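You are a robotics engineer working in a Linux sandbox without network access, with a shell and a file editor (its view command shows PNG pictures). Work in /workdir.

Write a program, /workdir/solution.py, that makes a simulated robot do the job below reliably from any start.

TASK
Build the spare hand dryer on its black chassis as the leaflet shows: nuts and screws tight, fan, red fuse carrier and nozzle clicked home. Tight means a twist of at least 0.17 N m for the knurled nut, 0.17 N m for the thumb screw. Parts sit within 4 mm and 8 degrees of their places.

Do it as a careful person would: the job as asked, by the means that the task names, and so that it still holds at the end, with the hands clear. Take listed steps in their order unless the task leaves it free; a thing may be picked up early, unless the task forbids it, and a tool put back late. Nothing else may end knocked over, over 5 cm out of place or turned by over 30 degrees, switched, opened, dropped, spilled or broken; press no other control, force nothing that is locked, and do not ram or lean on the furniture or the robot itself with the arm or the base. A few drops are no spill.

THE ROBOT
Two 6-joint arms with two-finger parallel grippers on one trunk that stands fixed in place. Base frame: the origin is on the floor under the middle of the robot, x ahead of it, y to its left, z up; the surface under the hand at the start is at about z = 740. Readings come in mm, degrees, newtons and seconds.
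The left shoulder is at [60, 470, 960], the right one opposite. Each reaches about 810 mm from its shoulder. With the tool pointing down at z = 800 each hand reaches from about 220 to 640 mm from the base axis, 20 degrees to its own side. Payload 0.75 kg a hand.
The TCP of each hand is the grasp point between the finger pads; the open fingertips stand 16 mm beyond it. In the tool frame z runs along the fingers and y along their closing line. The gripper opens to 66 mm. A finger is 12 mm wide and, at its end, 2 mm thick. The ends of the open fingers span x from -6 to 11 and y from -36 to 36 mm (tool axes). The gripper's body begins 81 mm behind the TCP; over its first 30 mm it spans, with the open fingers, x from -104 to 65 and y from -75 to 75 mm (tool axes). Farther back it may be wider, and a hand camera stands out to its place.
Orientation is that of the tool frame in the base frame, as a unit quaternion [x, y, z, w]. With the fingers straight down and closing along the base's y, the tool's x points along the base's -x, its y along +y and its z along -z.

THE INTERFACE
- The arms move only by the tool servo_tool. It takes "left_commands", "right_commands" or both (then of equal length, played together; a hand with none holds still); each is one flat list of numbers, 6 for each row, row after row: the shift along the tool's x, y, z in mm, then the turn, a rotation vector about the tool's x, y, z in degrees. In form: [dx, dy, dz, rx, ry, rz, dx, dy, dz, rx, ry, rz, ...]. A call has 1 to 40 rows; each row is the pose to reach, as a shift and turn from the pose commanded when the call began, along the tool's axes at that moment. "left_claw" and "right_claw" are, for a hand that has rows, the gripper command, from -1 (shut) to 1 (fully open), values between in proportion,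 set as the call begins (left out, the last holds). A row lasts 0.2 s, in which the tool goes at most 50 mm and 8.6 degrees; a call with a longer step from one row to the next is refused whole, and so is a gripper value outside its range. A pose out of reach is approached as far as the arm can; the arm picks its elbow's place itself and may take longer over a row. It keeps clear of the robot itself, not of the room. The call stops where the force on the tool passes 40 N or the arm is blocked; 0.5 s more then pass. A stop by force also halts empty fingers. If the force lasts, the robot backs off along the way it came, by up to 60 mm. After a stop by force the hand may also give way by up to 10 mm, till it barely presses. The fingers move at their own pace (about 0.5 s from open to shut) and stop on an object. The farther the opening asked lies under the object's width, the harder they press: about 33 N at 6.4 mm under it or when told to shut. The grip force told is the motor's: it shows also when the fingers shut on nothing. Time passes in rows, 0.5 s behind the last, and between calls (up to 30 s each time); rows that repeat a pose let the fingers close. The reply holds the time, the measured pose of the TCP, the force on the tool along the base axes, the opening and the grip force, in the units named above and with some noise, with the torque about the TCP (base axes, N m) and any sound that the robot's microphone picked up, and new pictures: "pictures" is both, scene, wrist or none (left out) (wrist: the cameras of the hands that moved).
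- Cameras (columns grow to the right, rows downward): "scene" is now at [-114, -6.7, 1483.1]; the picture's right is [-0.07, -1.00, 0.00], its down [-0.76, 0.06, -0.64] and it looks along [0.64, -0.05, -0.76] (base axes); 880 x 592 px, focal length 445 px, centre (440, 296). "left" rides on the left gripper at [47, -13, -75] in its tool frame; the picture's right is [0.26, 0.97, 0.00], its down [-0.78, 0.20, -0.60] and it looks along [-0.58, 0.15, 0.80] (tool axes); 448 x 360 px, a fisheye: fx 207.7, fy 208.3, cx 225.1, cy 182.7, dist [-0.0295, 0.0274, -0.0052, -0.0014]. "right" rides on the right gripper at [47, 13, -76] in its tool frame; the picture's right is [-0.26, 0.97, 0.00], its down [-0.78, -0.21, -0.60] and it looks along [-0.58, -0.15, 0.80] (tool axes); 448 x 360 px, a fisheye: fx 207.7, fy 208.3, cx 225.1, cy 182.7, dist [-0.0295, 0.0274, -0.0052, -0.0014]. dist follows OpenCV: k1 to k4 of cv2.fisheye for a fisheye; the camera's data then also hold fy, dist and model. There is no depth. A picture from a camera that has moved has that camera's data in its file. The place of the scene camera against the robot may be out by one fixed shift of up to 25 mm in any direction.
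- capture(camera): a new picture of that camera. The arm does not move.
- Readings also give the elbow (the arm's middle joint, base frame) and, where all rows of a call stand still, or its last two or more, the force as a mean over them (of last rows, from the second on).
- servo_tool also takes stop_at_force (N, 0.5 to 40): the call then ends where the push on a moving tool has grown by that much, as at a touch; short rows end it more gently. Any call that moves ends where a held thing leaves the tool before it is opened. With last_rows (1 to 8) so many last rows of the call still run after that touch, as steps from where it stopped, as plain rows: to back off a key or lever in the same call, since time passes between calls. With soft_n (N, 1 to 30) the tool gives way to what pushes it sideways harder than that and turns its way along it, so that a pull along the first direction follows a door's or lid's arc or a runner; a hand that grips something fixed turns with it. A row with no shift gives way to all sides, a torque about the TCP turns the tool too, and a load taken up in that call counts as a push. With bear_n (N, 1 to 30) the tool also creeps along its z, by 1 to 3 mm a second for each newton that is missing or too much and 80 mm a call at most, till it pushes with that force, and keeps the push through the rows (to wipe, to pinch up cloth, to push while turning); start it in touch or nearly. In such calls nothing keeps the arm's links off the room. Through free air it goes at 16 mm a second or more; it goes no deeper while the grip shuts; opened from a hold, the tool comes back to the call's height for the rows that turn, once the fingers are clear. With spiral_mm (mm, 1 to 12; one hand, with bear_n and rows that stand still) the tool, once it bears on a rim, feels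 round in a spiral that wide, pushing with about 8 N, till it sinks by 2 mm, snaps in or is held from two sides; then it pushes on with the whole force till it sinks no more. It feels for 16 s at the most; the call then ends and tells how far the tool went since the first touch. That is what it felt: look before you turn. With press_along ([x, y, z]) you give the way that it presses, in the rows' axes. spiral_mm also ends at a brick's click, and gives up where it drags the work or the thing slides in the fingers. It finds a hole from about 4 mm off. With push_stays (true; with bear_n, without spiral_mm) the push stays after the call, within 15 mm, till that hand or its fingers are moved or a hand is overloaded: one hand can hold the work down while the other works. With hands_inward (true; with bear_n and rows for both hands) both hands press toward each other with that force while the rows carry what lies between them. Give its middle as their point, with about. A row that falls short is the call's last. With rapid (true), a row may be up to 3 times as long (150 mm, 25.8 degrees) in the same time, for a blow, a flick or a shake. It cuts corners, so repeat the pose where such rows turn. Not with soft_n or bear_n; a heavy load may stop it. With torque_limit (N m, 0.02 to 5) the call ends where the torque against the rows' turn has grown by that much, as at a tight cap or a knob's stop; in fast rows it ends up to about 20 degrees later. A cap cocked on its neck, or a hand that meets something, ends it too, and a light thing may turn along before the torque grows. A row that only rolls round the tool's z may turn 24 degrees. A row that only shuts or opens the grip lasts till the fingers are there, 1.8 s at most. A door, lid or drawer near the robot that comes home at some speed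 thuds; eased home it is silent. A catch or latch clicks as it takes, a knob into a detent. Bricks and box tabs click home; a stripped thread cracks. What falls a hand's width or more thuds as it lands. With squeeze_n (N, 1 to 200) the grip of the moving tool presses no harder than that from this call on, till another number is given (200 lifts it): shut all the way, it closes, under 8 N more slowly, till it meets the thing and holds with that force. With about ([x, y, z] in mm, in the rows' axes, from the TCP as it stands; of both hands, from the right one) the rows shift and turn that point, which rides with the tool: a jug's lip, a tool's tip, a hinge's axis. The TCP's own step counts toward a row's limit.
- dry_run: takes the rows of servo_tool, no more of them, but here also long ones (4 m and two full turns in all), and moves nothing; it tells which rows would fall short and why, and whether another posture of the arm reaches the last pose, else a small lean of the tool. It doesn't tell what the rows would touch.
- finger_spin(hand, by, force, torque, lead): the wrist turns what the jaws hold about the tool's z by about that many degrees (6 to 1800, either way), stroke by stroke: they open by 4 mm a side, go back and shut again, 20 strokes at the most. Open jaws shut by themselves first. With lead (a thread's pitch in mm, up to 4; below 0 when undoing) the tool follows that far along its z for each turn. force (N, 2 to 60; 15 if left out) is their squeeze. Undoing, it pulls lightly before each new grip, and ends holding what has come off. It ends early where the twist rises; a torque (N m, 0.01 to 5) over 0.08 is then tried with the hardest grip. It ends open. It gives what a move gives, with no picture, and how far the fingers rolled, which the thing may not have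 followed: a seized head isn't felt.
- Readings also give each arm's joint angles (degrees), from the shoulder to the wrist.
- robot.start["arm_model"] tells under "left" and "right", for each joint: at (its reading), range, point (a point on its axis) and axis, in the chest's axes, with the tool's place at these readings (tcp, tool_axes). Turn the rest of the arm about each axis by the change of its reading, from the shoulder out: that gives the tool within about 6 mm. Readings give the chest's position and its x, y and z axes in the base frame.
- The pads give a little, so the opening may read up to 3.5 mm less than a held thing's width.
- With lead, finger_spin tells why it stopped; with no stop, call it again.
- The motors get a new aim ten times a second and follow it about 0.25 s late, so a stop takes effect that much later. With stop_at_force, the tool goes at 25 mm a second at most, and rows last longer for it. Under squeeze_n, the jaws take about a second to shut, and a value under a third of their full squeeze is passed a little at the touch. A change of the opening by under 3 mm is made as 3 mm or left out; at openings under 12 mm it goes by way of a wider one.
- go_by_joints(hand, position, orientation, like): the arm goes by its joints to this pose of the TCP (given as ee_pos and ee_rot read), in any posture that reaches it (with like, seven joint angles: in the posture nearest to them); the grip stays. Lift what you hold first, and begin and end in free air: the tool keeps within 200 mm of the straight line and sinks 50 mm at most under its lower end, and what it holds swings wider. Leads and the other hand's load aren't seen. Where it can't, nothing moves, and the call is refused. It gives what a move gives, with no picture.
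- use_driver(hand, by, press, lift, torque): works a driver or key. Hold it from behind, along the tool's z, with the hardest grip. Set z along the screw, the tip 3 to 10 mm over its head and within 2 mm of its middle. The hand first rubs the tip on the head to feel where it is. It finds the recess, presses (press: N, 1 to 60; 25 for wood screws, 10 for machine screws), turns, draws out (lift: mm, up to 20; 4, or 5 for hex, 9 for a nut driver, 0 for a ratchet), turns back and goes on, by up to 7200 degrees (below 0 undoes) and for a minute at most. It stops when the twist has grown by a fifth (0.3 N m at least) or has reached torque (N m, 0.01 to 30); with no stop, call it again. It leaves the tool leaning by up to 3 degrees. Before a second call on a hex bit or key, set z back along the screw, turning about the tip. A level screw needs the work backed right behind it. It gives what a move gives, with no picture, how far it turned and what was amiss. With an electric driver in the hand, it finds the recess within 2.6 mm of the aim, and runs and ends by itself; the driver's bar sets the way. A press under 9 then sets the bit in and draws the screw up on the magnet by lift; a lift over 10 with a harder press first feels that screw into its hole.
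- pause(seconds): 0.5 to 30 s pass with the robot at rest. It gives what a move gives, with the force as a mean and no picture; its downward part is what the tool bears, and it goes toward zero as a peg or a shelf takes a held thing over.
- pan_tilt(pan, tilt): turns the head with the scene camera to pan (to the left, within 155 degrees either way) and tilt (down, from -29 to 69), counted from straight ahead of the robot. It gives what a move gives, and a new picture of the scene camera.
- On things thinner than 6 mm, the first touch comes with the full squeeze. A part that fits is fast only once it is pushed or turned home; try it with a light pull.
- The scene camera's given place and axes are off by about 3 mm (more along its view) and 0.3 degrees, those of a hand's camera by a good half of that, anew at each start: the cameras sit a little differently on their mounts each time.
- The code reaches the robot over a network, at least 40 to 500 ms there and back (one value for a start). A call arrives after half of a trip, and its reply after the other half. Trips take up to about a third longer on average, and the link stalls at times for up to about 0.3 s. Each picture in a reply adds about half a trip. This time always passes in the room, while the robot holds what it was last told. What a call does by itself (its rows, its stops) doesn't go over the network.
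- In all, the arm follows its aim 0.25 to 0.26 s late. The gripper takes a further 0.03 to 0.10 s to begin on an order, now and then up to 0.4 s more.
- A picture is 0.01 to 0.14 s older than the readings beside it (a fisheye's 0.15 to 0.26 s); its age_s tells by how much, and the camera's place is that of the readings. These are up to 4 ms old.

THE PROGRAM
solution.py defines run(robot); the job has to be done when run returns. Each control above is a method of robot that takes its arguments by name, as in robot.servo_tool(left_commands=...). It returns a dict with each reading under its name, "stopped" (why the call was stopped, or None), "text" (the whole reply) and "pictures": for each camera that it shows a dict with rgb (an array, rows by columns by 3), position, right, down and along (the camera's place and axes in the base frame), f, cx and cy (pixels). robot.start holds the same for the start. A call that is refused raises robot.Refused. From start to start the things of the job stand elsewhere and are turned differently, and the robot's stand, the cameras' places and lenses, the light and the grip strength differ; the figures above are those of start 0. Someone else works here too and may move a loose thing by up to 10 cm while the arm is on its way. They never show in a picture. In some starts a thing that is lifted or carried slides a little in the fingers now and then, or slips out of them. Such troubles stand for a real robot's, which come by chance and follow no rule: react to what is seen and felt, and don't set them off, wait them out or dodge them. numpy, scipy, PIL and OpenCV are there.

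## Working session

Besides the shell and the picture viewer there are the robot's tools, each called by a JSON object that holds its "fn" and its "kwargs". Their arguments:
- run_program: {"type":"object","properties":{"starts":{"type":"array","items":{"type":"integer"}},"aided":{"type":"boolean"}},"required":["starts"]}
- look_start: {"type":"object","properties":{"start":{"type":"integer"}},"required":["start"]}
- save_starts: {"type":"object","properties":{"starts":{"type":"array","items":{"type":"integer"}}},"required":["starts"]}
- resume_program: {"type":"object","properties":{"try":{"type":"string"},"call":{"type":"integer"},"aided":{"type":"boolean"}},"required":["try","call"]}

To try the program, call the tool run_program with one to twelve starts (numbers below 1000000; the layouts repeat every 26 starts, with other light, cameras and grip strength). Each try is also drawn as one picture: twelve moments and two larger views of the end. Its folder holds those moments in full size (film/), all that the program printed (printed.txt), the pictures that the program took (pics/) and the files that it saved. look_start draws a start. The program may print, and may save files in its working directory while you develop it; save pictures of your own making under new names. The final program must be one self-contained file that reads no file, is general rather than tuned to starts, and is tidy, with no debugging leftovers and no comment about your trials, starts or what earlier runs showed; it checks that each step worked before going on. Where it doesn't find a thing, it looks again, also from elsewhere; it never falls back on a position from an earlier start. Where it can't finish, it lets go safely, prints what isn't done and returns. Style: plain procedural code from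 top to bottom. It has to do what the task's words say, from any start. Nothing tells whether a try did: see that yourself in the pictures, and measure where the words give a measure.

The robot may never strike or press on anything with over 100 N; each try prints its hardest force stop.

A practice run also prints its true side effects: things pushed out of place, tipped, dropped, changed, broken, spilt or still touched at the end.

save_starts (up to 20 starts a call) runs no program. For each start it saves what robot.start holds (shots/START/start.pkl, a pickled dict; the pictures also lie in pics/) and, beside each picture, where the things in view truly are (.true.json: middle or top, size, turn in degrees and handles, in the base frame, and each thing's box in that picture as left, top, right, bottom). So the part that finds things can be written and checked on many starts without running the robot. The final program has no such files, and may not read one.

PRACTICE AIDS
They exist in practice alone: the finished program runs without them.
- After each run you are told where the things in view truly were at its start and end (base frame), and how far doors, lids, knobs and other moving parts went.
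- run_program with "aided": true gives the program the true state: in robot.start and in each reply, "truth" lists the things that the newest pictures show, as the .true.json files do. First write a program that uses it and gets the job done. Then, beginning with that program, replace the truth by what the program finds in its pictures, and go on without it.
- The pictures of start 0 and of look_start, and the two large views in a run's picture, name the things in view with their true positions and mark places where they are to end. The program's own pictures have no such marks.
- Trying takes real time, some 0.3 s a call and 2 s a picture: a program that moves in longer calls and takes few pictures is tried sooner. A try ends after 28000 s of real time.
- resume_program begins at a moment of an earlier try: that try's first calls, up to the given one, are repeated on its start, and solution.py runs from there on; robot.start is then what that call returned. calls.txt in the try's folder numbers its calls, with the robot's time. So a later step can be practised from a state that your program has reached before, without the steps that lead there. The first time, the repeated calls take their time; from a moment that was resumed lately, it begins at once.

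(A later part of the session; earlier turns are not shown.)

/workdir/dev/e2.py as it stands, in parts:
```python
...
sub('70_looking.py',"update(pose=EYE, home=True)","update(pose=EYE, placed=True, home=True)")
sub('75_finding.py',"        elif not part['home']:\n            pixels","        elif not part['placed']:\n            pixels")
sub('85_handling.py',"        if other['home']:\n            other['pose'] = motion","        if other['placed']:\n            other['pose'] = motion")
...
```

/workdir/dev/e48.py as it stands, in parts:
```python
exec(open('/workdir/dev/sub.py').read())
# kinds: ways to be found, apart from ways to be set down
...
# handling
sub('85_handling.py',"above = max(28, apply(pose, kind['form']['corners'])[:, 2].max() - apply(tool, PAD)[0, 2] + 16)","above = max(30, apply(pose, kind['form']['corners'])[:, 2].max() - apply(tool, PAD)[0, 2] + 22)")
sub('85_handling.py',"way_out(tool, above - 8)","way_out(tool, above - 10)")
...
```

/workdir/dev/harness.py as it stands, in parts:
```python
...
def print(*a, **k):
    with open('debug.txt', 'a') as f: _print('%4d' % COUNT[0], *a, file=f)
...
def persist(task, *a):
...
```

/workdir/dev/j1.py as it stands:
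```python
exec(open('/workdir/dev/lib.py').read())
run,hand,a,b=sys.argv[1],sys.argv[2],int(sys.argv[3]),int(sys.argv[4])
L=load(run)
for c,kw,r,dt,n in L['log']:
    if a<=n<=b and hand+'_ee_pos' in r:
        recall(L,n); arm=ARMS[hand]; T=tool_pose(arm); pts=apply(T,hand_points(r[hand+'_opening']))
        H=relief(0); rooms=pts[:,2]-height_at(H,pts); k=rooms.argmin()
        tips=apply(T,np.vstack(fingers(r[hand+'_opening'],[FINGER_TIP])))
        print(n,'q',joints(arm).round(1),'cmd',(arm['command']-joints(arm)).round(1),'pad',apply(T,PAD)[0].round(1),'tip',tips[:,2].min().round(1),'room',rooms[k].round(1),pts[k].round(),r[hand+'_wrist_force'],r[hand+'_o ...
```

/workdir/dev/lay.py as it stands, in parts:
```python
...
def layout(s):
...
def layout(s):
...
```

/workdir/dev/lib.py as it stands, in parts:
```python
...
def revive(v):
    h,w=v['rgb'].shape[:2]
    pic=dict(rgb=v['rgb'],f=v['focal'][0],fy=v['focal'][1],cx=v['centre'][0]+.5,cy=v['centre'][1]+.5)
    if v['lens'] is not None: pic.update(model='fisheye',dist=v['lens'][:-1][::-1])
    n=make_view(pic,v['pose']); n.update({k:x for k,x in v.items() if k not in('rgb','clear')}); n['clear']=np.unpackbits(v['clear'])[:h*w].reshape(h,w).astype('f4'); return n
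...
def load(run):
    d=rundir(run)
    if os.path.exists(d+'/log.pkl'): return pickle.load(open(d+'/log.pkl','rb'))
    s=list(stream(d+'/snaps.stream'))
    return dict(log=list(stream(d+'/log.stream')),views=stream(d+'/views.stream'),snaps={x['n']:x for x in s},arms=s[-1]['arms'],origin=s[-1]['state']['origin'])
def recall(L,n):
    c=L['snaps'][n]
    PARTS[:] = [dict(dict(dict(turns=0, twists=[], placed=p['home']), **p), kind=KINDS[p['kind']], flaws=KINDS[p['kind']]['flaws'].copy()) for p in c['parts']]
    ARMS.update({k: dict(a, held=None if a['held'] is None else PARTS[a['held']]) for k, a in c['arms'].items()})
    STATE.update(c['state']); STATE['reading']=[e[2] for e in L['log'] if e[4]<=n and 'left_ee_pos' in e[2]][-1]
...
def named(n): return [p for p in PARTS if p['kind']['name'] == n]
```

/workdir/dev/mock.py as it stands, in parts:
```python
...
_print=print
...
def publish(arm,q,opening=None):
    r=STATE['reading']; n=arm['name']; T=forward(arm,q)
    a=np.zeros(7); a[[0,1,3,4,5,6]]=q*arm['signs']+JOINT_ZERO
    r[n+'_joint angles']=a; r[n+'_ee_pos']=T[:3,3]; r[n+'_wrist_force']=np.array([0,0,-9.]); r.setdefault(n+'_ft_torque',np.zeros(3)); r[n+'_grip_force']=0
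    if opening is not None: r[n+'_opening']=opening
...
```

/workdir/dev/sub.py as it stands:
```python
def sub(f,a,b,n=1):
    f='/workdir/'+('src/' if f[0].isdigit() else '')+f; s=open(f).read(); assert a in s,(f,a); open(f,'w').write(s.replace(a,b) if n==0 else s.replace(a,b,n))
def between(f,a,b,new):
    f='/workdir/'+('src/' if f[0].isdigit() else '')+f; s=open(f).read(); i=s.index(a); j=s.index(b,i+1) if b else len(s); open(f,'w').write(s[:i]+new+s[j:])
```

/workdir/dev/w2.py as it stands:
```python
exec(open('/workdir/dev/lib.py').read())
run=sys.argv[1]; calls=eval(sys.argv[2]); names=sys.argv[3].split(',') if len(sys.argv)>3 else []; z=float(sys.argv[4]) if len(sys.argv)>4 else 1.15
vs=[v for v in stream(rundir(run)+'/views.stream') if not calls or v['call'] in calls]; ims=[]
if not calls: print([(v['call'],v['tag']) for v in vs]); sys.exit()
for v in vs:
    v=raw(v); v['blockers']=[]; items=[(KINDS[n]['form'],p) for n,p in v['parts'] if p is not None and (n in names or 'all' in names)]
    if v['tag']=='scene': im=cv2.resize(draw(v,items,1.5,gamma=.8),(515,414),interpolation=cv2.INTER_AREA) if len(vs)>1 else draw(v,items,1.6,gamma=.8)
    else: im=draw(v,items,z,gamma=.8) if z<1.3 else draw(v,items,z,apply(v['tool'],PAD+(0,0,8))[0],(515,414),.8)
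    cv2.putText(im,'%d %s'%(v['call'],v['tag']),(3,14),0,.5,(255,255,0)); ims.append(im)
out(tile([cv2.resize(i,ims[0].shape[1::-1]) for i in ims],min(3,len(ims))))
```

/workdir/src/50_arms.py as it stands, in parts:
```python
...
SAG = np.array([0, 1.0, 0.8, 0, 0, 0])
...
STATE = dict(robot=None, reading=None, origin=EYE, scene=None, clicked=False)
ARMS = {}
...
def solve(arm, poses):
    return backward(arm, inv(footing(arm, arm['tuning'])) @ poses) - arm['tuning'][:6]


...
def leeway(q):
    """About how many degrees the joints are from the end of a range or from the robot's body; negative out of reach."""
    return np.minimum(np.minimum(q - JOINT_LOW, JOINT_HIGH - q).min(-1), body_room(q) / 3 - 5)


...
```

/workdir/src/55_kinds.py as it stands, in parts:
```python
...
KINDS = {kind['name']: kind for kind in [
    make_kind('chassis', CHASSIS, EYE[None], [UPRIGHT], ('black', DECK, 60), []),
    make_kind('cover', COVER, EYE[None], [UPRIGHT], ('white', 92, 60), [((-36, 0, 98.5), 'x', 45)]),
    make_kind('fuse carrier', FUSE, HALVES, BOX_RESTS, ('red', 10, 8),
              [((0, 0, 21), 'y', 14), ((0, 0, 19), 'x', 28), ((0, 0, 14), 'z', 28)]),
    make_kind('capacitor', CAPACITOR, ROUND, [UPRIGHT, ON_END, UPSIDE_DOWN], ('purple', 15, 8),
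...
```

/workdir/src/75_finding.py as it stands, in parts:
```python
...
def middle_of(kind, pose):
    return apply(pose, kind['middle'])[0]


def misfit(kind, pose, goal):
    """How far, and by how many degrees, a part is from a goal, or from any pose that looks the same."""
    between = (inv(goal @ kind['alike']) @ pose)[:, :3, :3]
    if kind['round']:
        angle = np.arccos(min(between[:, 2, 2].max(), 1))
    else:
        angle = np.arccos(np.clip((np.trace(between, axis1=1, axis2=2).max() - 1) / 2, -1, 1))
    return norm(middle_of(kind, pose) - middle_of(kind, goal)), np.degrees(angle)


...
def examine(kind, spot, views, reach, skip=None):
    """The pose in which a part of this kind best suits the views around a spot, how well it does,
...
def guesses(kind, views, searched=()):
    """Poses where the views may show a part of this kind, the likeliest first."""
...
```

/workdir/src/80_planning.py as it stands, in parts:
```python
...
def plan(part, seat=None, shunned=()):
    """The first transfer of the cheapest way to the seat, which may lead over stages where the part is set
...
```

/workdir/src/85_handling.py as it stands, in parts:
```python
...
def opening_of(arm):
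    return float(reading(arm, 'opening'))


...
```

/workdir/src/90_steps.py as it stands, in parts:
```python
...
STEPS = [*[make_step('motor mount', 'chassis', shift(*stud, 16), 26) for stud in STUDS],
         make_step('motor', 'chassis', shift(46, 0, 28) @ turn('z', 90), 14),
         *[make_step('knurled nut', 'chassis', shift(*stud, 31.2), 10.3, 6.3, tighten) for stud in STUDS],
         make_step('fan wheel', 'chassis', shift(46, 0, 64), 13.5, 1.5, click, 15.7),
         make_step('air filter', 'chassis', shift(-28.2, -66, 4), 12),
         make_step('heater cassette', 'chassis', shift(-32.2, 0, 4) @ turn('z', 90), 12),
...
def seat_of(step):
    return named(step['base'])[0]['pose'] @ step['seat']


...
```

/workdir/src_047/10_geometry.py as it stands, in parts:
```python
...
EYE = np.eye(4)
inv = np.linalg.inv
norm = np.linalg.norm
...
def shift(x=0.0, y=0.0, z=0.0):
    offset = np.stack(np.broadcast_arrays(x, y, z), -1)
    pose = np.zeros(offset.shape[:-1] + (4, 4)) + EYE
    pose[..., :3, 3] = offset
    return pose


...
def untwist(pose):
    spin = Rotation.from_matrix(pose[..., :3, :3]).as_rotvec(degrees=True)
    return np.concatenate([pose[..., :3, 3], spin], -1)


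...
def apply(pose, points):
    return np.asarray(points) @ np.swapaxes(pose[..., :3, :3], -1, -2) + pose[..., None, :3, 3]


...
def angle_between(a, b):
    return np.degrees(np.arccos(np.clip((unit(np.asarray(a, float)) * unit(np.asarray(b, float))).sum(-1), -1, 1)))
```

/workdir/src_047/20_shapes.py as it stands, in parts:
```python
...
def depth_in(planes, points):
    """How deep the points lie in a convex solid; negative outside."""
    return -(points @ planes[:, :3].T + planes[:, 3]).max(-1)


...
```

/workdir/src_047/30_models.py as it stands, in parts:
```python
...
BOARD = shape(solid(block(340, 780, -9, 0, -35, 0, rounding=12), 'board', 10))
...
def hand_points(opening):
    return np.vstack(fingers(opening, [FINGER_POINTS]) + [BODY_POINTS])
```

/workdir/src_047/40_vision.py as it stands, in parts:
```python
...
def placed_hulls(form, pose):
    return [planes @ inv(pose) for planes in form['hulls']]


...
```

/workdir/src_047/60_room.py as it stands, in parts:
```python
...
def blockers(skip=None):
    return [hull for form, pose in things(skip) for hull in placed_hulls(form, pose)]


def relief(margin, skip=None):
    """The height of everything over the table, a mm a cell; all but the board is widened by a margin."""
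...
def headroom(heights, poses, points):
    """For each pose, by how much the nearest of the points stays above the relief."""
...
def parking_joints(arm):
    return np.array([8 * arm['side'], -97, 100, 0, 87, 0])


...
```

```bash
cd /workdir; python3 - <<'E'
exec(open('/workdir/dev/sub.py').read())
sub('75_finding.py',"""        angle = np.arccos(min(between[:, 2, 2].max(), 1))
    else:
        angle = np.arccos(np.clip((np.trace(between, axis1=1, axis2=2).max() - 1) / 2, -1, 1))
    return norm(middle_of(kind, pose) - middle_of(kind, goal)), np.degrees(angle)""","""        cosine = between[:, 2, 2].max()
    else:
        cosine = (np.trace(between, axis1=1, axis2=2).max() - 1) / 2
    return norm(middle_of(kind, pose) - middle_of(kind, goal)), np.degrees(np.arccos(np.clip(cosine, -1, 1)))""")
E
sed -n 25,70p runs/047_start256/debug.txt | cut -c1-170; python3 dev/w2.py 047_start256 "[]" | cut -c1-3000; cat /tmp/mock.txt
```

```text
 172    hold [-0.21 -0.03  0.   -0.02 -0.33 -0.  ] 0.57 17.0 [-1.3 -0.1  3.6 -0.2  1.9  0.2] 0.78
 175    hold [ 0.11 -0.    0.02 -0.   -0.11 -0.  ] 0.53 17.0 [-0.8 -0.   2.9 -0.3  3.9  0.6] 0.74
 175    sight chassis [ 0.31  0.63 -0.33 -0.1   0.19 -0.11] 0.68 776
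 179    land [ 2.79 -0.24  2.15  0.27 -0.31 -0.12] 9.6
 180    land [-0.87  1.    1.4   0.41 -0.09 -0.16] 9.0
 181    land [-0.56 -0.08 -3.22 -0.06  0.07 -0.05] 5.6
 183    lowered [-0.61 -0.13  1.4  -0.3   0.36 -0.11] [-15.9 -15.2   7.4]
 188    sight chassis [-0.82 -0.08  0.22 -0.05  0.13 -0.19] 0.73 1031
 190    sight chassis [ 0.79 -0.24  0.74 -0.01  0.02  0.19] 0.67 1131
 190    seat [  -0.01    0.04   -0.8    -1.09   -1.51 -165.01] 0.78
 190 @ motor mount clock 584 real 997 cpu 115 rss 251
 190 Done: motor mount.
 192   plan 145 left False 30.0
 195    seen [-0.3   0.07  0.    0.01 -0.   -0.05] 0.64
 200    at [-0.23 -0.23 -0.85  0.09  0.05 -0.05]
 203    hold [-0.07 -0.07 -0.   -0.06  0.07 -0.06] 0.61 17.0 [-1.   0.1  1.3 -0.  -6.2  0.3] 0.65
 206    hold [ 0.01 -0.    0.   -0.01  0.04 -0.01] 0.79 17.0 [-0.2  0.   0.4 -0.  -0.5  0.3] 0.89
 209    lowered [-0.54 -0.91  1.73 -0.17  0.2   0.26] [-10.   13.5   7.5]
 212   plan 0 right True 0.0
 216    seen [-1.15 -0.12 -0.   -0.02  0.   -0.01] 1.29
 221    at [-0.82 -0.19 -0.5   0.16  0.13 -0.09]
 224    hold [-0.17 -0.02  0.07  0.   -1.14 -0.01] 0.74 17.0 [-1.1 -0.1  2.5 -0.1  1.5 -0. ] 0.85
 227    hold [ 0.06 -0.    0.01 -0.01 -0.09  0.  ] 0.79 17.0 [-0.6 -0.   2.2 -0.2 -0.4 -0.1] 0.87
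 227    sight chassis [ 0.53 -0.23 -0.05  0.04 -0.03  0.43] 0.78 671
 230    land [-1.48 -0.09 -6.4   0.22  0.08  0.06] 3.2
 232    lowered [-0.21  0.66  0.47  0.27 -0.02  0.14] [1.2 0.2 6.3]
 237    sight chassis [ 0.    0.11 -0.03  0.02 -0.   -0.31] 0.77 1015
 239    sight chassis [-0.85 -0.25 -0.51 -0.14  0.11  0.09] 0.64 1101
 239    seat [ 0.56  0.97  0.84 -0.56  2.74 -8.25] 0.81
 239 @ motor mount clock 717 real 1245 cpu 136 rss 251
 239 Done: motor mount.
 241   plan 109 left False 0.0
 243    seen [-0.21 -0.09 -0.02  0.11  0.01  0.33] 0.53
 249    at [-0.73 -0.23  0.06  0.15  0.22 -0.17]
 252    hold [-0.22  0.2   0.17 -0.17  1.81  0.02] 0.58 43.0 [-0.3  0.3  0.4 -0.1  1.8  0.1] 0.6
 255    hold [-0.02  0.01  0.05 -0.07  0.04  0.03] 0.7 43.0 [-0.2  0.   0.3  0.1 -0.1  0.1] 0.7
 259    lowered [ 0.4  -0.99  1.3  -0.39 -0.04  0.11] [ 3.7 -6.1  2.1]
 262   plan 0 right True 0.0
 265    seen [-0.9   0.52 -0.03  0.03 -0.01 -0.89] 0.51
 270    at [-0.58  0.76 -0.79  0.22  0.02  0.16]
 273    hold [ 0.45  0.05  0.62  0.1  -1.2  -0.59] 0.55 43.4 [ 0.1  0.   1.1 -0.1 -0.8 -0.6] 0.56
 274 STOPPED stopped in row 14 (right hand): the held thing left the tool; the commanded pose is now the measured one
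 274 Trouble: the right arm was stopped in row 14 (right hand): the held thing left the tool; the commanded pose is now the measured one.
 281    sight chassis [ 0.53  0.22  0.29 -0.01  0.04 -0.19] 0.86 1033
 283    sight chassis [ 0.04  0.53 -0.24  0.   -0.05  0.25] 0.84 1142
 285   watch motor 0.18
[(6, 'scene'), (9, 'calibrate'), (11, 'calibrate'), (14, 'calibrate'), (17, 'calibrate'), (19, 'calibrate'), (21, 'calibrate'), (23, 'calibrate'), (27, 'calibrate'), (29, 'calibrate'), (31, 'calibrate'), (34, 'calibrate'), (37, 'calibrate'), (40, 'calibrate'), (42, 'calibrate'), (44, 'scene'), (46, 'overview'), (48, 'overview'), (50, 'overview'), (52, 'overview'), (54, 'overview'), (56, 'overview'), (58, 'overview'), (61, 'overview'), (63, 'overview'), (65, 'overview'), (67, 'overview'), (69, 'inspect'), (71, 'inspect'), (73, 'inspect'), (76, 'inspect'), (78, 'inspect'), (80, 'inspect'), (82, 'inspect'), (85, 'inspect'), (88, 'inspect'), (91, 'inspect'), (93, 'inspect'), (95, 'inspect'), (98, 'inspect'), (101, 'inspect'), (104, 'inspect'), (107, 'inspect'), (110, 'inspect'), (113, 'inspect'), (116, 'inspect'), (119, 'inspect'), (121, 'inspect'), (124, 'inspect'), (126, 'inspect'), (128, 'inspect'), (132, 'inspect'), (135, 'inspect'), (138, 'inspect'), (140, 'inspect'), (142, 'inspect'), (145, 'inspect'), (147, 'inspect'), (149, 'inspect'), (151, 'inspect'), (153, 'inspect'), (155, 'inspect'), (157, 'scene'), (160, 'pick'), (172, 'pick'), (175, 'carry_over'), (188, 'seen_at_seat'), (190, 'seen_at_seat'), (192, 'scene'), (195, 'pick'), (203, 'pick'), (206, 'carry_over'), (216, 'pick'), (224, 'pick'), (227, 'carry_over'), (237, 'seen_at_seat'), (239, 'seen_at_seat'), (241, 'scene'), (243, 'pick'), (252, 'pick'), (255, 'carry_over'), (265, 'pick'), (273, 'pick'), (281, 'find_work'),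 (283, 'find_work'), (285, 'scene'), (287, 'inspect'), (290, 'inspect'), (292, 'inspect'), (295, 'inspect'), (297, 'inspect'), (299, 'inspect'), (301, 'scene'), (303, 'overview'), (305, 'overview'), (307, 'overview'), (309, 'overview'), (311, 'overview'), (313, 'overview'), (315, 'overview'), (318, 'overview'), (320, 'overview'), (322, 'overview'), (324, 'overview'), (326, 'scene'), (328, 'overview'), (330, 'overview'), (332, 'overview'), (334, 'overview'), (336, 'overview'), (338, 'overview'), (340, 'overview'), (343, 'overview'), (345, 'overview'), (347, 'overview'), (349, 'overview'), (352, 'find_work'), (354, 'find_work'), (356, 'scene'), (358, 'inspect'), (360, 'inspect'), (362, 'inspect'), (364, 'scene'), (366, 'overview'), (368, 'overview'), (370, 'overview'), (372, 'overview'), (374, 'overview'), (376, 'overview'), (378, 'overview'), (381, 'overview'), (383, 'overview'), (385, 'overview'), (387, 'overview'), (389, 'scene'), (391, 'overview'), (393, 'overview'), (395, 'overview'), (397, 'overview'), (399, 'overview'), (401, 'overview'), (403, 'overview'), (406, 'overview'), (408, 'overview'), (410, 'overview'), (412, 'overview'), (415, 'find_work'), (417, 'find_work'), (419, 'scene'), (421, 'inspect'), (423, 'inspect'), (425, 'inspect'), (427, 'inspect'), (429, 'inspect'), (431, 'inspect'), (433, 'scene'), (435, 'overview'), (437, 'overview'), (439, 'overview'), (441, 'overview'), (443, 'overview'), (445, 'overview'), (447, 'overview'), (450, 'overview'), (452, 'ove
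  room None ['cover']
  aside cover 82
  room ((-86.0, -69.0, 83), array([-19.05,  11.  ,   0.  ])) []
  room ((86.0, 69.0, 83), array([22.,  0.,  0.])) []
19 calls, rows [1107, 6886] 245s
```

```bash
cd /workdir; cat /tmp/mock.txt; cat > dev/i4.py <<'E'
exec(open('/workdir/dev/lib.py').read())
L=load('047_start256'); V=list(L['views']); kind=KINDS['motor']
recall(L,365); part=named('motor')[0]; part['pose']=None
vs=[revive(v) for v in V if 364<=v['call']<=387]
t=time.time(); G=guesses(kind,vs); print([(middle_of(kind,p)+STATE['origin'][:3,3],angle_between(p[:3,2],(0,0,1)).round()) for p in G],time.time()-t)
print([(x['centre'],x['tilt']) for x in vs[0]['truth'] if x['name'].endswith('motor')])
for calls in [(290,292),(287,290,292),(295,297,299)]:
    vs=[revive(v) for v in V if v['call'] in calls]
    q,m,p=examine(kind,middle_of(kind,G[0]),vs,9+kind['radius']/6,part); print(q,m,p is not None and (middle_of(kind,p)+STATE['origin'][:3,3],angle_between(p[:3,2],(0,0,1))))
part['pose']=G[0]
c=plan(part,seat_of(STEPS[2])); print(c[0],c[1] and c[1]['name'],c[2],c[5])
if c[1]:
    print(c[3]@kind['grips'][c[2]]); print(c[4]@kind['grips'][c[2]])
E
timeout 400 python3 dev/i4.py
```

```text
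  room None ['cover']
  aside cover 82
  room ((-86.0, -69.0, 83), array([-19.05,  11.  ,   0.  ])) []
  room ((86.0, 69.0, 83), array([22.,  0.,  0.])) []
19 calls, rows [1107, 6886] 245s
Trouble: the hand cannot get there with the motor mount held so.
0 calls, rows [1107, 6977] 123s
[(array([389.61,  26.97, 765.69]), np.float64(91.0)), (array([389.57,  27.  , 765.68]), np.float64(90.0)), (array([252.43, -72.68, 751.79]), np.float64(103.0)), (array([254.39, 167.83, 750.07]), np.float64(102.0)), (array([ 259.57, -228.04,  768.64]), np.float64(102.0))] 18.239243984222412
[([395.0, 25.0, 771.0], 90)]
0.3562269439096615 0.19594384859070543 (array([390.22,  27.85, 766.14]), np.float64(89.46136000741203))
0.2826308736264142 0.1268087424543946 (array([390.17,  27.8 , 765.98]), np.float64(89.42688642831816))
0.4055429133411237 0.00752032676998306 (array([390.18,  22.62, 765.68]), np.float64(90.1049837867791))
148.31667248224298 left 499 False
[[  0.14   0.97  -0.19 -75.72]
 [  0.69  -0.23  -0.69 143.28]
 [ -0.71  -0.03  -0.7   33.54]
 [  0.     0.     0.     1.  ]]
[[ -0.27  -0.92  -0.27 -65.63]
 [ -0.65   0.38  -0.65 160.55]
 [  0.71   0.    -0.71  23.66]
 [  0.     0.     0.     1.  ]]
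```

```bash
cd /workdir; cat > /tmp/dbg.py <<'E'
import sys
sys.argv=['x','[]']
exec(open('/workdir/dev/mock.py').read())
def check_room(arm, goal, height):
    tool = goal @ inv(arm['hold'])
    room = headroom(relief(0, arm['held']), tool[None], hand_points(opening_of(arm)))[0]
    _print(arm['name'],height,room,leeway(solve(arm, shift(z=height) @ tool)),solve(arm, shift(z=height) @ tool),solve(arm,tool))
layout(0); STATE['reading']={}
for a in ARMS.values():
    a.update(held=None,exact=True,stops=0,sag=SAG,command=parking_joints(a)-SAG); publish(a,parking_joints(a),66)
for st in STEPS[:2]: persist(install,dict(st,part=None))
E
timeout 300 python3 /tmp/dbg.py
```

```text
right 36 2.333991 10.273930875636125 [  44.71  -22.71   39.73   -9.24   41.6  -159.73] [  44.71  -19.26   40.08  -10.04   37.87 -158.66]
right 36 2.333991 10.273930875636125 [  44.71  -22.71   39.73   -9.24   41.6  -159.73] [  44.71  -19.26   40.08  -10.04   37.87 -158.66]
right 36 -6.167824 12.752466754083116 [  35.84  -24.84   40.55   -3.32   63.11 -157.25] [  35.84  -21.66   41.48   -3.48   59.02 -156.88]
right 36 -6.167824 12.752466754083116 [  35.84  -24.84   40.55   -3.32   63.11 -157.25] [  35.84  -21.66   41.48   -3.48   59.02 -156.88]
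```

```bash
cd /workdir; grep -n "def depth_in" -A6 src/20_shapes.py; python3 - <<'E'
exec(open('/workdir/dev/sub.py').read())
sub('85_handling.py',"""    room = headroom(relief(0, arm['held']), tool[None], hand_points(opening_of(arm)))[0]
    if room < -6 or leeway""","""    hand = apply(tool, hand_points(opening_of(arm)))
    depth = max(depth_in(hull, hand).max() for hull in blockers(arm['held']) + placed_hulls(BOARD, EYE))
    if depth > 4 or leeway""")
E
(timeout 560 python3 dev/mock.py "[0,3,8]" > /tmp/mock.txt 2>&1 &) ; timeout 560 python3 dev/mock.py "[1,21,14]"; cat /tmp/mock.txt
```

```text
65:def depth_in(planes, points):
66-    """How deep the points lie in a convex solid; negative outside."""
67-    return -(points @ planes[:, :3].T + planes[:, 3]).max(-1)
68-
69-
70-def shape(*pieces):
71-    """Joins solids and marks, leaving out what one of them buries of another."""
Trouble: the hand cannot get there with the thumb screw held so.
1 calls, rows [1039, 6645] 122s
21 calls, rows [1113, 7033] 200s
14 calls, rows [1040, 6528] 112s
Trouble: the hand cannot get there with the motor mount held so.
0 calls, rows [1107, 6977] 122s
  room ((86.0, 69.0, 83), array([-18.  , -31.18,   0.  ])) []
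HIT -35.1 ['glide', 'travel', 'carry_over'] set_down left fuse carrier [200.  99. 305.] False 13 46
3 calls, rows [1004, 6537] 192s
```

```bash
cd /workdir; cat > /tmp/dbg.py <<'E'
import sys
S=int(sys.argv[1]); K=eval(sys.argv[2])
sys.argv=['x','[]']
exec(open('/workdir/dev/mock.py').read())
def check_room(arm, goal, height):
    tool = goal @ inv(arm['hold']); P=hand_points(opening_of(arm)); hand=apply(tool,P)
    D=np.max([depth_in(hull, hand) for hull in blockers(arm['held']) + placed_hulls(BOARD, EYE)],0); i=D.argmax()
    _print(arm['held']['kind']['name'],arm['name'],height,D.max().round(1),P[i],hand[i],opening_of(arm),leeway(solve(arm, shift(z=height) @ tool)).round(1),solve(arm, shift(z=height) @ tool),angle_between(tool[:3,2],(0,0,-1)))
layout(S); STATE['reading']={}
for a in ARMS.values():
    a.update(held=None,exact=True,stops=0,sag=SAG,command=parking_joints(a)-SAG); publish(a,parking_joints(a),66)
for st in STEPS[:K]: TURNED[0]=0; persist(install,dict(st,part=None))
E
(timeout 300 python3 /tmp/dbg.py 1 14 | grep thumb > /tmp/o1.txt) & timeout 300 python3 /tmp/dbg.py 0 2; wait; cat /tmp/o1.txt
```

```text
motor mount right 36 -2.3 [ -1. -11.  15.] [37.55 65.8  17.63] 20.0 10.3 [  44.71  -22.71   39.73   -9.24   41.6  -159.73] 29.91720904353393
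motor mount right 36 -2.3 [ -1. -11.  15.] [37.55 65.8  17.63] 20.0 10.3 [  44.71  -22.71   39.73   -9.24   41.6  -159.73] 29.91720904353393
motor mount right 36 6.2 [ -1. -11.  15.] [ 37.15 -49.15   9.13] 20.0 12.8 [  35.84  -24.84   40.55   -3.32   63.11 -157.25] 9.447389913007193
motor mount right 36 6.2 [ -1. -11.  15.] [ 37.15 -49.15   9.13] 20.0 12.8 [  35.84  -24.84   40.55   -3.32   63.11 -157.25] 9.447389913007193
thumb screw right 19 -4.7 [ 8.9 13.  15. ] [88.68 81.96 96.26] 24.0 21.5 [ 49.56 -31.46  49.87 -43.87  48.6   73.71] 44.86463288521846
thumb screw right 19 -4.7 [ 8.9 13.  15. ] [88.68 81.96 96.26] 24.0 21.5 [ 49.56 -31.46  49.87 -43.87  48.6   73.71] 44.86463288521846
thumb screw right 12 -8.4 [  8.9 -13.   15. ] [-150.21  101.45    8.4 ] 24.0 3.7 [ 65.45 -45.36  93.16 -45.77  14.53  63.76] 33.211162947739126
thumb screw right 12 -8.4 [  8.9 -13.   15. ] [-150.21  101.45    8.4 ] 24.0 3.7 [ 65.45 -45.36  93.16 -45.77  14.53  63.76] 33.211162947739126
thumb screw right 19 6.7 [ 8.9 13.  15. ] [-85.11 -56.17  84.85] 24.0 25.7 [ 52.45 -65.46 107.43 -46.32  35.75  88.54] 33.589287048504225
thumb screw right 19 6.7 [ 8.9 13.  15. ] [-85.11 -56.17  84.85] 24.0 25.7 [ 52.45 -65.46 107.43 -46.32  35.75  88.54] 33.589287048504225
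```

```bash
cd /workdir; cat >> /tmp/dbg.py <<'E'
E
python3 - <<'E'
s=open('/tmp/dbg.py').read()
s=s.replace("layout(S);","""VERB=True
_p2=pick
def pick(arm,part,grip,pose):
    _p2(arm,part,grip,pose); _print('hold vs grip',untwist(arm['hold']@part['kind']['grips'][grip]), part['kind']['grips'][grip], pose)
layout(S);""")
open('/tmp/dbg.py','w').write(s)
E
timeout 300 python3 /tmp/dbg.py 0 2; cat dev/lay.py
```

```text
  plan 46 right True 30.0
   seen [ 0.  0.  0.  0. -0. -0.] 1
   at [0.36 0.56 0.24 0.08 0.07 0.22]
hold vs grip [ 0.33 -0.03  0.49 -0.05  0.08  0.22] [[-0.87  0.   -0.5   9.46]
 [ 0.    1.    0.    0.  ]
 [ 0.5   0.   -0.87 14.89]
 [ 0.    0.    0.    1.  ]] [[  -0.04   -1.     -0.   -192.28]
 [   1.     -0.04   -0.    -96.61]
 [   0.     -0.      1.      0.11]
 [   0.      0.      0.      1.  ]]
motor mount right 36 -2.3 [ -1. -11.  15.] [37.55 65.8  17.63] 20.0 10.3 [  44.71  -22.71   39.73   -9.24   41.6  -159.73] 29.91720904353393
motor mount right 36 -2.3 [ -1. -11.  15.] [37.55 65.8  17.63] 20.0 10.3 [  44.71  -22.71   39.73   -9.24   41.6  -159.73] 29.91720904353393
   land [ 1.72 -4.67 -6.9  -0.08  0.09 -0.47] -9.0
   lowered [ 2.74 -4.04 -2.89 -0.08  0.09 -0.49] [ 0.  0. -9.]
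  plan 9 right True 10.0
   seen [ 0.  0.  0.  0.  0. -0.] 1
   at [-1.92 -3.02 -9.39 -0.84  0.59 -0.29]
hold vs grip [ 3.27  0.19 -8.95  0.88  0.59 -0.15] [[ 0.98  0.    0.17 -6.02]
 [ 0.   -1.    0.   -0.  ]
 [ 0.17  0.   -0.98 17.62]
 [ 0.    0.    0.    1.  ]] [[   1.     -0.01    0.   -127.19]
 [   0.01    1.     -0.     35.97]
 [  -0.      0.      1.      0.05]
 [   0.      0.      0.      1.  ]]
motor mount right 36 6.2 [ -1. -11.  15.] [ 37.15 -49.15   9.13] 20.0 12.8 [  35.84  -24.84   40.55   -3.32   63.11 -157.25] 9.447389913007193
motor mount right 36 6.2 [ -1. -11.  15.] [ 37.15 -49.15   9.13] 20.0 12.8 [  35.84  -24.84   40.55   -3.32   63.11 -157.25] 9.447389913007193
   land [ 1.25 -3.97 -6.    0.    0.   -0.38] -9.0
   lowered [ 2.33 -3.43 -2.    0.    0.   -0.39] [ 0.  0. -9.]
exec(open('/workdir/dev/lib.py').read())
def layout(s):
    T=[]
    for f in sorted(glob.glob(f'/workdir/shots/{s}/pics/*.true.json'))+sorted(glob.glob(f'/workdir/shots/{s+26}/pics/*.true.json')):
        for t in json.load(open(f))['things']:
            if not any(u['name']==t['name'] and norm(np.subtract(u['centre'],t['centre']))<8 for u in T): T.append(t)
    b=[t for t in T if t['name']=='grey work board'][0]; o=np.array([b['centre'][0]+35,b['centre'][1],749.])
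    STATE['origin']=shift(*o)
    PARTS[:]=[dict(kind=KINDS['chassis'],pose=EYE,home=True,placed=True)]
    for name,k in KINDS.items():
        if name in('chassis','screw holder'): continue
        ts=[t for t in T if t['name'].endswith(name)]
        if len(ts)<k['count']: print('  missing',name)
        for t in ts[:k['count']]:
            yaw=t['yaw']+{'cover':90,'motor':180,'air filter':90}.get(name,0); tilt=t['tilt']
            R=turn('z',yaw)@turn('x',tilt if tilt>3 else 0)
            P=shift(*(np.array(t['centre'])-o))@R@shift(*-k['middle'])
            lo=apply(P,k['form']['corners'])[:,2].min()
            if name=='thumb screw' and abs(lo-4)<1.5: PARTS.append(dict(kind=KINDS['screw holder'],pose=shift(P[0,3],P[1,3]+28),home=False,placed=False))
            PARTS.append(dict(kind=k,pose=tidy(k,P),home=False,placed=False,turns=0,twists=[],flaws=k['flaws'].copy(),truth=t))
    for n,side in (('left',1),('right',-1)):
        ARMS[n]=dict(name=n,side=side,shoulder=np.array([60,470*side,960.]),tuning=np.zeros(18),held=None)
    return o
approx=layout
REAL={0:'041_start104',2:'041_start106',3:'041_start107',5:'041_start109',7:'041_start111',9:'041_start113',12:'041_start116',14:'041_start118',15:'041_start119',17:'041_start121',18:'041_start122',20:'041_start124',4:'038_start30',19:'038_start45',8:'038_start34',1:'038_start27'}
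def layout(s):
    if s not in REAL: return approx(s)
    n=[int(l.split()[0]) for l in open(glob.glob(rundir(REAL[s])+'/[dp][er]*.txt')[0] if 0 else rundir(REAL[s])+('/debug.txt' if os.path.exists(rundir(REAL[s])+'/debug.txt') else '/printed.txt')) if '@ stock' in l][0]
    c=[x for x in stream(rundir(REAL[s])+'/snaps.stream') if x['n']==n][-1]
    PARTS[:] = [dict(dict(dict(turns=0, twists=[], placed=p['home']), **p), kind=KINDS[p['kind']], flaws=KINDS[p['kind']]['flaws'].copy(),truth=dict(tilt=0,yaw=0)) for p in c['parts']]
    for p in PARTS: p['pose']=tidy(p['kind'],p['pose'])
    ARMS.update(c['arms']); STATE.update(c['state'])
    if s==5: named('thumb screw')[np.argmax([p['pose'][1,3] for p in named('thumb screw')])]['pose']=shift(-103,-363,0)
    return STATE['origin'][:3,3].round()
REAL.update({24:'042_start154',10:'042_start166',6:'042_start188'})
REAL.update({1:'046_start209',3:'046_start211',11:'046_start219',13:'046_start221',16:'046_start224',20:'046_start228',21:'046_start229',22:'046_start230',23:'046_start231',25:'046_start233'})
```

```bash
cd /workdir; grep -h "STOPPED" runs/04[2-7]*/debug.txt | cut -c1-200; python3 dev/j1.py 047_start237 right 748 754 2>&1 | cut -c1-220 | tail -30; cat /tmp/mock.txt
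```

```text
 475 STOPPED stopped in row 9 (left hand): the force on the tool passed its limit at 40 N (the readings are from after the stop); the commanded pose is now the measured one
 487 STOPPED stopped in row 10 (left hand): the force on the tool passed its limit at 40 N (the readings are from after the stop); the commanded pose is now the measured one
 499 STOPPED stopped in row 11 (left hand): the force on the tool passed its limit at 40 N (the readings are from after the stop); the commanded pose is now the measured one
 511 STOPPED stopped in row 10 (left hand): the force on the tool passed its limit at 40 N (the readings are from after the stop); the commanded pose is now the measured one
 325 STOPPED stopped in row 6 (right hand): the held thing left the tool; the commanded pose is now the measured one
 258 STOPPED stopped in row 5 (left hand): the held thing left the tool; the commanded pose is now the measured one
 306 STOPPED stopped in row 6 (left hand): the held thing left the tool; the commanded pose is now the measured one
 375 STOPPED stopped in row 3 (left hand): the torque grew by the amount asked; the commanded pose is now the measured one
 379 STOPPED stopped in row 4 (left hand): the torque grew by the amount asked; the commanded pose is now the measured one
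 400 STOPPED stopped in row 4 (left hand): the torque grew by the amount asked; the commanded pose is now the measured one
 603 STOPPED stopped in row 12 (right hand): the held thing left the tool; the commanded pose is now the measured one
 636 STOPPED stopped in row 9 (right hand): the held thing left the tool; the commanded pose is now the measured one
 650 STOPPED stopped in row 8 (right hand): the force on the tool passed its limit at 45 N (the readings are from after the stop); the commanded pose is now the measured one
 710 STOPPED stopped in row 9 (right hand): the held thing left the tool; the commanded pose is now the measured one
 522 STOPPED stopped in row 9 (left hand): the held thing left the tool; the commanded pose is now the measured one
 561 STOPPED stopped in row 11 (left hand): the held thing left the tool; the commanded pose is now the measured one
1159 STOPPED stopped in row 10 (left hand): the held thing left the tool; the commanded pose is now the measured one
1364 STOPPED stopped in row 10 (right hand): the held thing left the tool; the commanded pose is now the measured one
1394 STOPPED stopped in row 10 (right hand): the held thing left the tool; the commanded pose is now the measured one
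1451 STOPPED stopped in row 11 (right hand): the held thing left the tool; the commanded pose is now the measured one
1485 STOPPED stopped in row 12 (right hand): the held thing left the tool; the commanded pose is now the measured one
 528 STOPPED stopped in row 11 (right hand): the held thing left the tool; the commanded pose is now the measured one
1371 STOPPED stopped in row 11 (right hand): the held thing left the tool; the commanded pose is now the measured one
1439 STOPPED stopped in row 10 (right hand): the held thing left the tool; the commanded pose is now the measured one
1526 STOPPED stopped in row 4 (right hand): the force on the tool passed its limit at 40 N (the readings are from after the stop); the commanded pose is now the measured one
 647 STOPPED stopped in row 9 (right hand): the held thing left the tool; the commanded pose is now the measured one
 696 STOPPED stopped in row 7 (right hand): the held thing left the tool; the commanded pose is now the measured one
 730 STOPPED stopped in row 10 (right hand): the held thing left the tool; the commanded pose is now the measured one
 757 STOPPED stopped in row 9 (right hand): the held thing left the tool; the commanded pose is now the measured one
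 203 STOPPED stopped in row 5 (right hand): the force on the tool passed its limit at 40 N (the readings are from after the stop); the commanded pose is now the measured one
 221 STOPPED stopped in row 5 (right hand): the force on the tool passed its limit at 40 N (the readings are from after the stop); the commanded pose is now the measured one
 238 STOPPED stopped in row 5 (right hand): the force on the tool passed its limit at 40 N (the readings are from after the stop); the commanded pose is now the measured one
 653 STOPPED stopped in row 6 (right hand): the held thing left the tool; the commanded pose is now the measured one
 674 STOPPED stopped in row 4 (right hand): the held thing left the tool; the commanded pose is now the measured one
 705 STOPPED stopped in row 10 (right hand): the held thing left the tool; the commanded pose is now the measured one
 726 STOPPED stopped in row 4 (right hand): the held thing left the tool; the commanded pose is now the measured one
 781 STOPPED stopped in row 10 (right hand): the held thing left the tool; the commanded pose is now the measured one
1430 STOPPED stopped in row 11 (right hand): the held thing left the tool; the commanded pose is now the measured one
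1461 STOPPED stopped in row 11 (right hand): the held thing left the tool; the commanded pose is now the measured one
1489 STOPPED stopped in row 12 (right hand): the held thing left the tool; the commanded pose is now the measured one
1518 STOPPED stopped in row 10 (right hand): the held thing left the tool; the commanded pose is now the measured one
1548 STOPPED stopped in row 12 (right hand): the held thing left the tool; the commanded pose is now the measured one
 260 STOPPED stopped in row 7 (right hand): the held thing left the tool; the commanded pose is now the measured one
 511 STOPPED stopped in row 2 (left hand): the force on the tool passed its limit at 40 N (the readings are from after the stop); the commanded pose is now the measured one
1382 STOPPED stopped in row 12 (right hand): the held thing left the tool; the commanded pose is now the measured one
1412 STOPPED stopped in row 10 (right hand): the held thing left the tool; the commanded pose is now the measured one
 584 STOPPED stopped in row 6 (right hand): the held thing left the tool; the commanded pose is now the measured one
 628 STOPPED stopped in row 6 (right hand): the held thing left the tool; the commanded pose is now the measured one
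1254 STOPPED stopped in row 11 (right hand): the held thing left the tool; the commanded pose is now the measured one
1311 STOPPED stopped in row 12 (right hand): the held thing left the tool; the commanded pose is now the measured one
1340 STOPPED stopped in row 9 (right hand): the held thing left the tool; the commanded pose is now the measured one
1366 STOPPED stopped in row 9 (right hand): the held thing left the tool; the commanded pose is now the measured one
 249 STOPPED stopped in row 8 (left hand): the held thing left the tool; the commanded pose is now the measured one
 753 STOPPED stopped in row 6 (right hand): the force on the tool passed its limit at 147 N (the readings are from after the stop); the commanded pose is now the measured one
 921 STOPPED stopped in row 8 (left hand): the arm was blocked; the commanded pose is now the measured one
 949 STOPPED stopped in row 8 (left hand): the arm was blocked; the commanded pose is now the measured one
 435 STOPPED stopped in row 5 (right hand): the force on the tool passed its limit at 40 N (the readings are from after the stop); the commanded pose is now the measured one
1375 STOPPED stopped in row 9 (left hand): the force on the tool passed its limit at 43 N (the readings are from after the stop); the commanded pose is now the measured one
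1010 STOPPED stopped in row 6 (right hand): the force on the tool passed its limit at 40 N (the readings are from after the stop); the commanded pose is now the measured one
1011 STOPPED stopped in row 8 (right hand): the force on the tool passed its limit at 40 N (the readings are from after the stop); the commanded pose is now the measured one
1012 STOPPED stopped in row 9 (right hand): the force on the tool passed its limit at 40 N (the readings are from after the stop); the commanded pose is now the measured one
1013 STOPPED stopped in row 10 (right hand): the force on the tool passed its limit at 40 N (the readings are from after the stop); the commanded pose is now the measured one
1014 STOPPED stopped in row 8 (right hand): the force on the tool passed its limit at 40 N (the readings are from after the stop); the commanded pose is now the measured one
1015 STOPPED stopped in row 8 (right hand): the force on the tool passed its limit at 40 N (the readings are from after the stop); the commanded pose is now the measured one
1016 STOPPED stopped in row 8 (right hand): the force on the tool passed its limit at 40 N (the readings are from after the stop); the commanded pose is now the measured one
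1017 STOPPED stopped in row 9 (right hand): the force on the tool passed its limit at 40 N (the readings are from after the stop); the commanded pose is now the measured one
1018 STOPPED stopped in row 14 (right hand): the force on the tool passed its limit at 40 N (the readings are from after the stop); the commanded pose is now the measured one
1020 STOPPED stopped in row 5 (right hand): the force on the tool passed its limit at 48 N (the readings are from after the stop); the commanded pose is now the measured one
1022 STOPPED stopped in row 8 (right hand): the force on the tool passed its limit at 51 N (the readings are from after the stop); the commanded pose is now the measured one
1024 STOPPED stopped in row 8 (right hand): the force on the tool passed its limit at 44 N (the readings are from after the stop); the commanded pose is now the measured one
1026 STOPPED stopped in row 8 (right hand): the force on the tool passed its limit at 43 N (the readings are from after the stop); the commanded pose is now the measured one
1028 STOPPED stopped in row 8 (right hand): the force on the tool passed its limit at 45 N (the readings are from after the stop); the commanded pose is now the measured one
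1029 STOPPED stopped in row 6 (right hand): the force on the tool passed its limit at 40 N (the readings are from after the stop); the commanded pose is now the measured one
1030 STOPPED stopped in row 5 (right hand): the force on the tool passed its limit at 40 N (the readings are from after the stop); the commanded pose is now the measured one
1032 STOPPED stopped in row 7 (right hand): the force on the tool passed its limit at 46 N (the readings are from after the stop); the commanded pose is now the measured one
1034 STOPPED stopped in row 7 (right hand): the force on the tool passed its limit at 44 N (the readings are from after the stop); the commanded pose is now the measured one
1036 STOPPED stopped in row 7 (right hand): the force on the tool passed its limit at 40 N (the readings are from after the stop); the commanded pose is now the measured one
1038 STOPPED stopped in row 8 (right hand): the force on the tool passed its limit at 44 N (the readings are from after the stop); the commanded pose is now the measured one
1040 STOPPED stopped in row 7 (right hand): the force on the tool passed its limit at 40 N (the readings are from after the stop); the commanded pose is now the measured one
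1042 STOPPED stopped in row 8 (right hand): the force on the tool passed its limit at 44 N (the readings are from after the stop); the commanded pose is now the measured one
1044 STOPPED stopped in row 8 (right hand): the force on the tool passed its limit at 40 N (the readings are from after the stop); the commanded pose is now the measured one
1046 STOPPED stopped in row 8 (right hand): the force on the tool passed its limit at 40 N (the readings are from after the stop); the commanded pose is now the measured one
1284 STOPPED stopped in row 5 (left hand): the force on the tool passed its limit at 40 N (the readings are from after the stop); the commanded pose is now the measured one
1008 STOPPED stopped in row 2 (right hand): the force on the tool passed its limit at 40 N (the readings are from after the stop); the commanded pose is now the measured one
 274 STOPPED stopped in row 14 (right hand): the held thing left the tool; the commanded pose is now the measured one
748 q [ 38.3 -16.6  28.9  20.4  64.5 -60.3] cmd [-0.7 -0.9 -0.8  0.3 -0.2 -0.2] pad [ 49.1 -54.   40.4] tip 35.6 room 20.3 [ 31. -57.  36.] [-20.3, -15.0, 3.0] 33.3 
749 q [ 38.3 -16.6  28.8  20.4  64.5 -60.3] cmd [-0.7 -0.9 -0.8  0.3 -0.2 -0.2] pad [ 49.3 -54.   40.4] tip 35.6 room 20.3 [ 32. -57.  36.] [-19.0, -13.7, 2.6] 33.3 
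750 q [ 38.  -16.   28.2  20.6  64.6 -60.3] cmd [-0.6 -1.1 -0.6  0.6 -0.1 -0.5] pad [ 52.1 -55.5  38. ] tip 33.1 room 1.1 [ 35. -59.  33.] [-19.8, -14.0, 2.8] 33.3 
751 q [ 40.  -22.5  40.8  15.4  51.6 -39.2] cmd [ 0.2 -2.6 -0.2 -0.3 -0.2  0.6] pad [ 52.9 -54.9  41.2] tip 36.3 room 4.4 [ 36. -52.  36.] [16.2, 12.4, -4.3] 33.3 
752 q [ 43.1 -24.8  45.3   3.1  46.  -10. ] cmd [ 0.2 -2.6  0.3 -0.1 -0.7  0. ] pad [ 51.4 -54.1  41.2] tip 36.3 room 4.4 [ 37. -46.  36.] [9.3, 6.9, -5.4] 33.3 
753 q [ 46.5 -25.2  44.2  -9.8  46.8  19.1] cmd [-0.1 -1.8  0.1 -0.  -0.6 -0.2] pad [ 51.  -47.5  51.5] tip 46.5 room 0.8 [ 57. -64.  47.] [10.4, 12.4, -2.5] 33.3 stopped in row 6 (ri
754 q [ -7.6 -99.1 100.2  -0.3  87.2   0.6] cmd [-0.8 -0.5  0.1  0.4 -0.6 -1. ] pad [-155.9 -534.4  296.3] tip 292.8 room 301.8 [-164. -551.  293.] [7.9, 0.4, 3.4] 33.3 
Trouble: the hand cannot get there with the motor mount held so.
0 calls, rows [1107, 6977] 122s
  room ((86.0, 69.0, 83), array([-18.  , -31.18,   0.  ])) []
HIT -35.1 ['glide', 'travel', 'carry_over'] set_down left fuse carrier [200.  99. 305.] False 13 46
3 calls, rows [1004, 6537] 192s
8 calls, rows [1060, 6656] 194s
```

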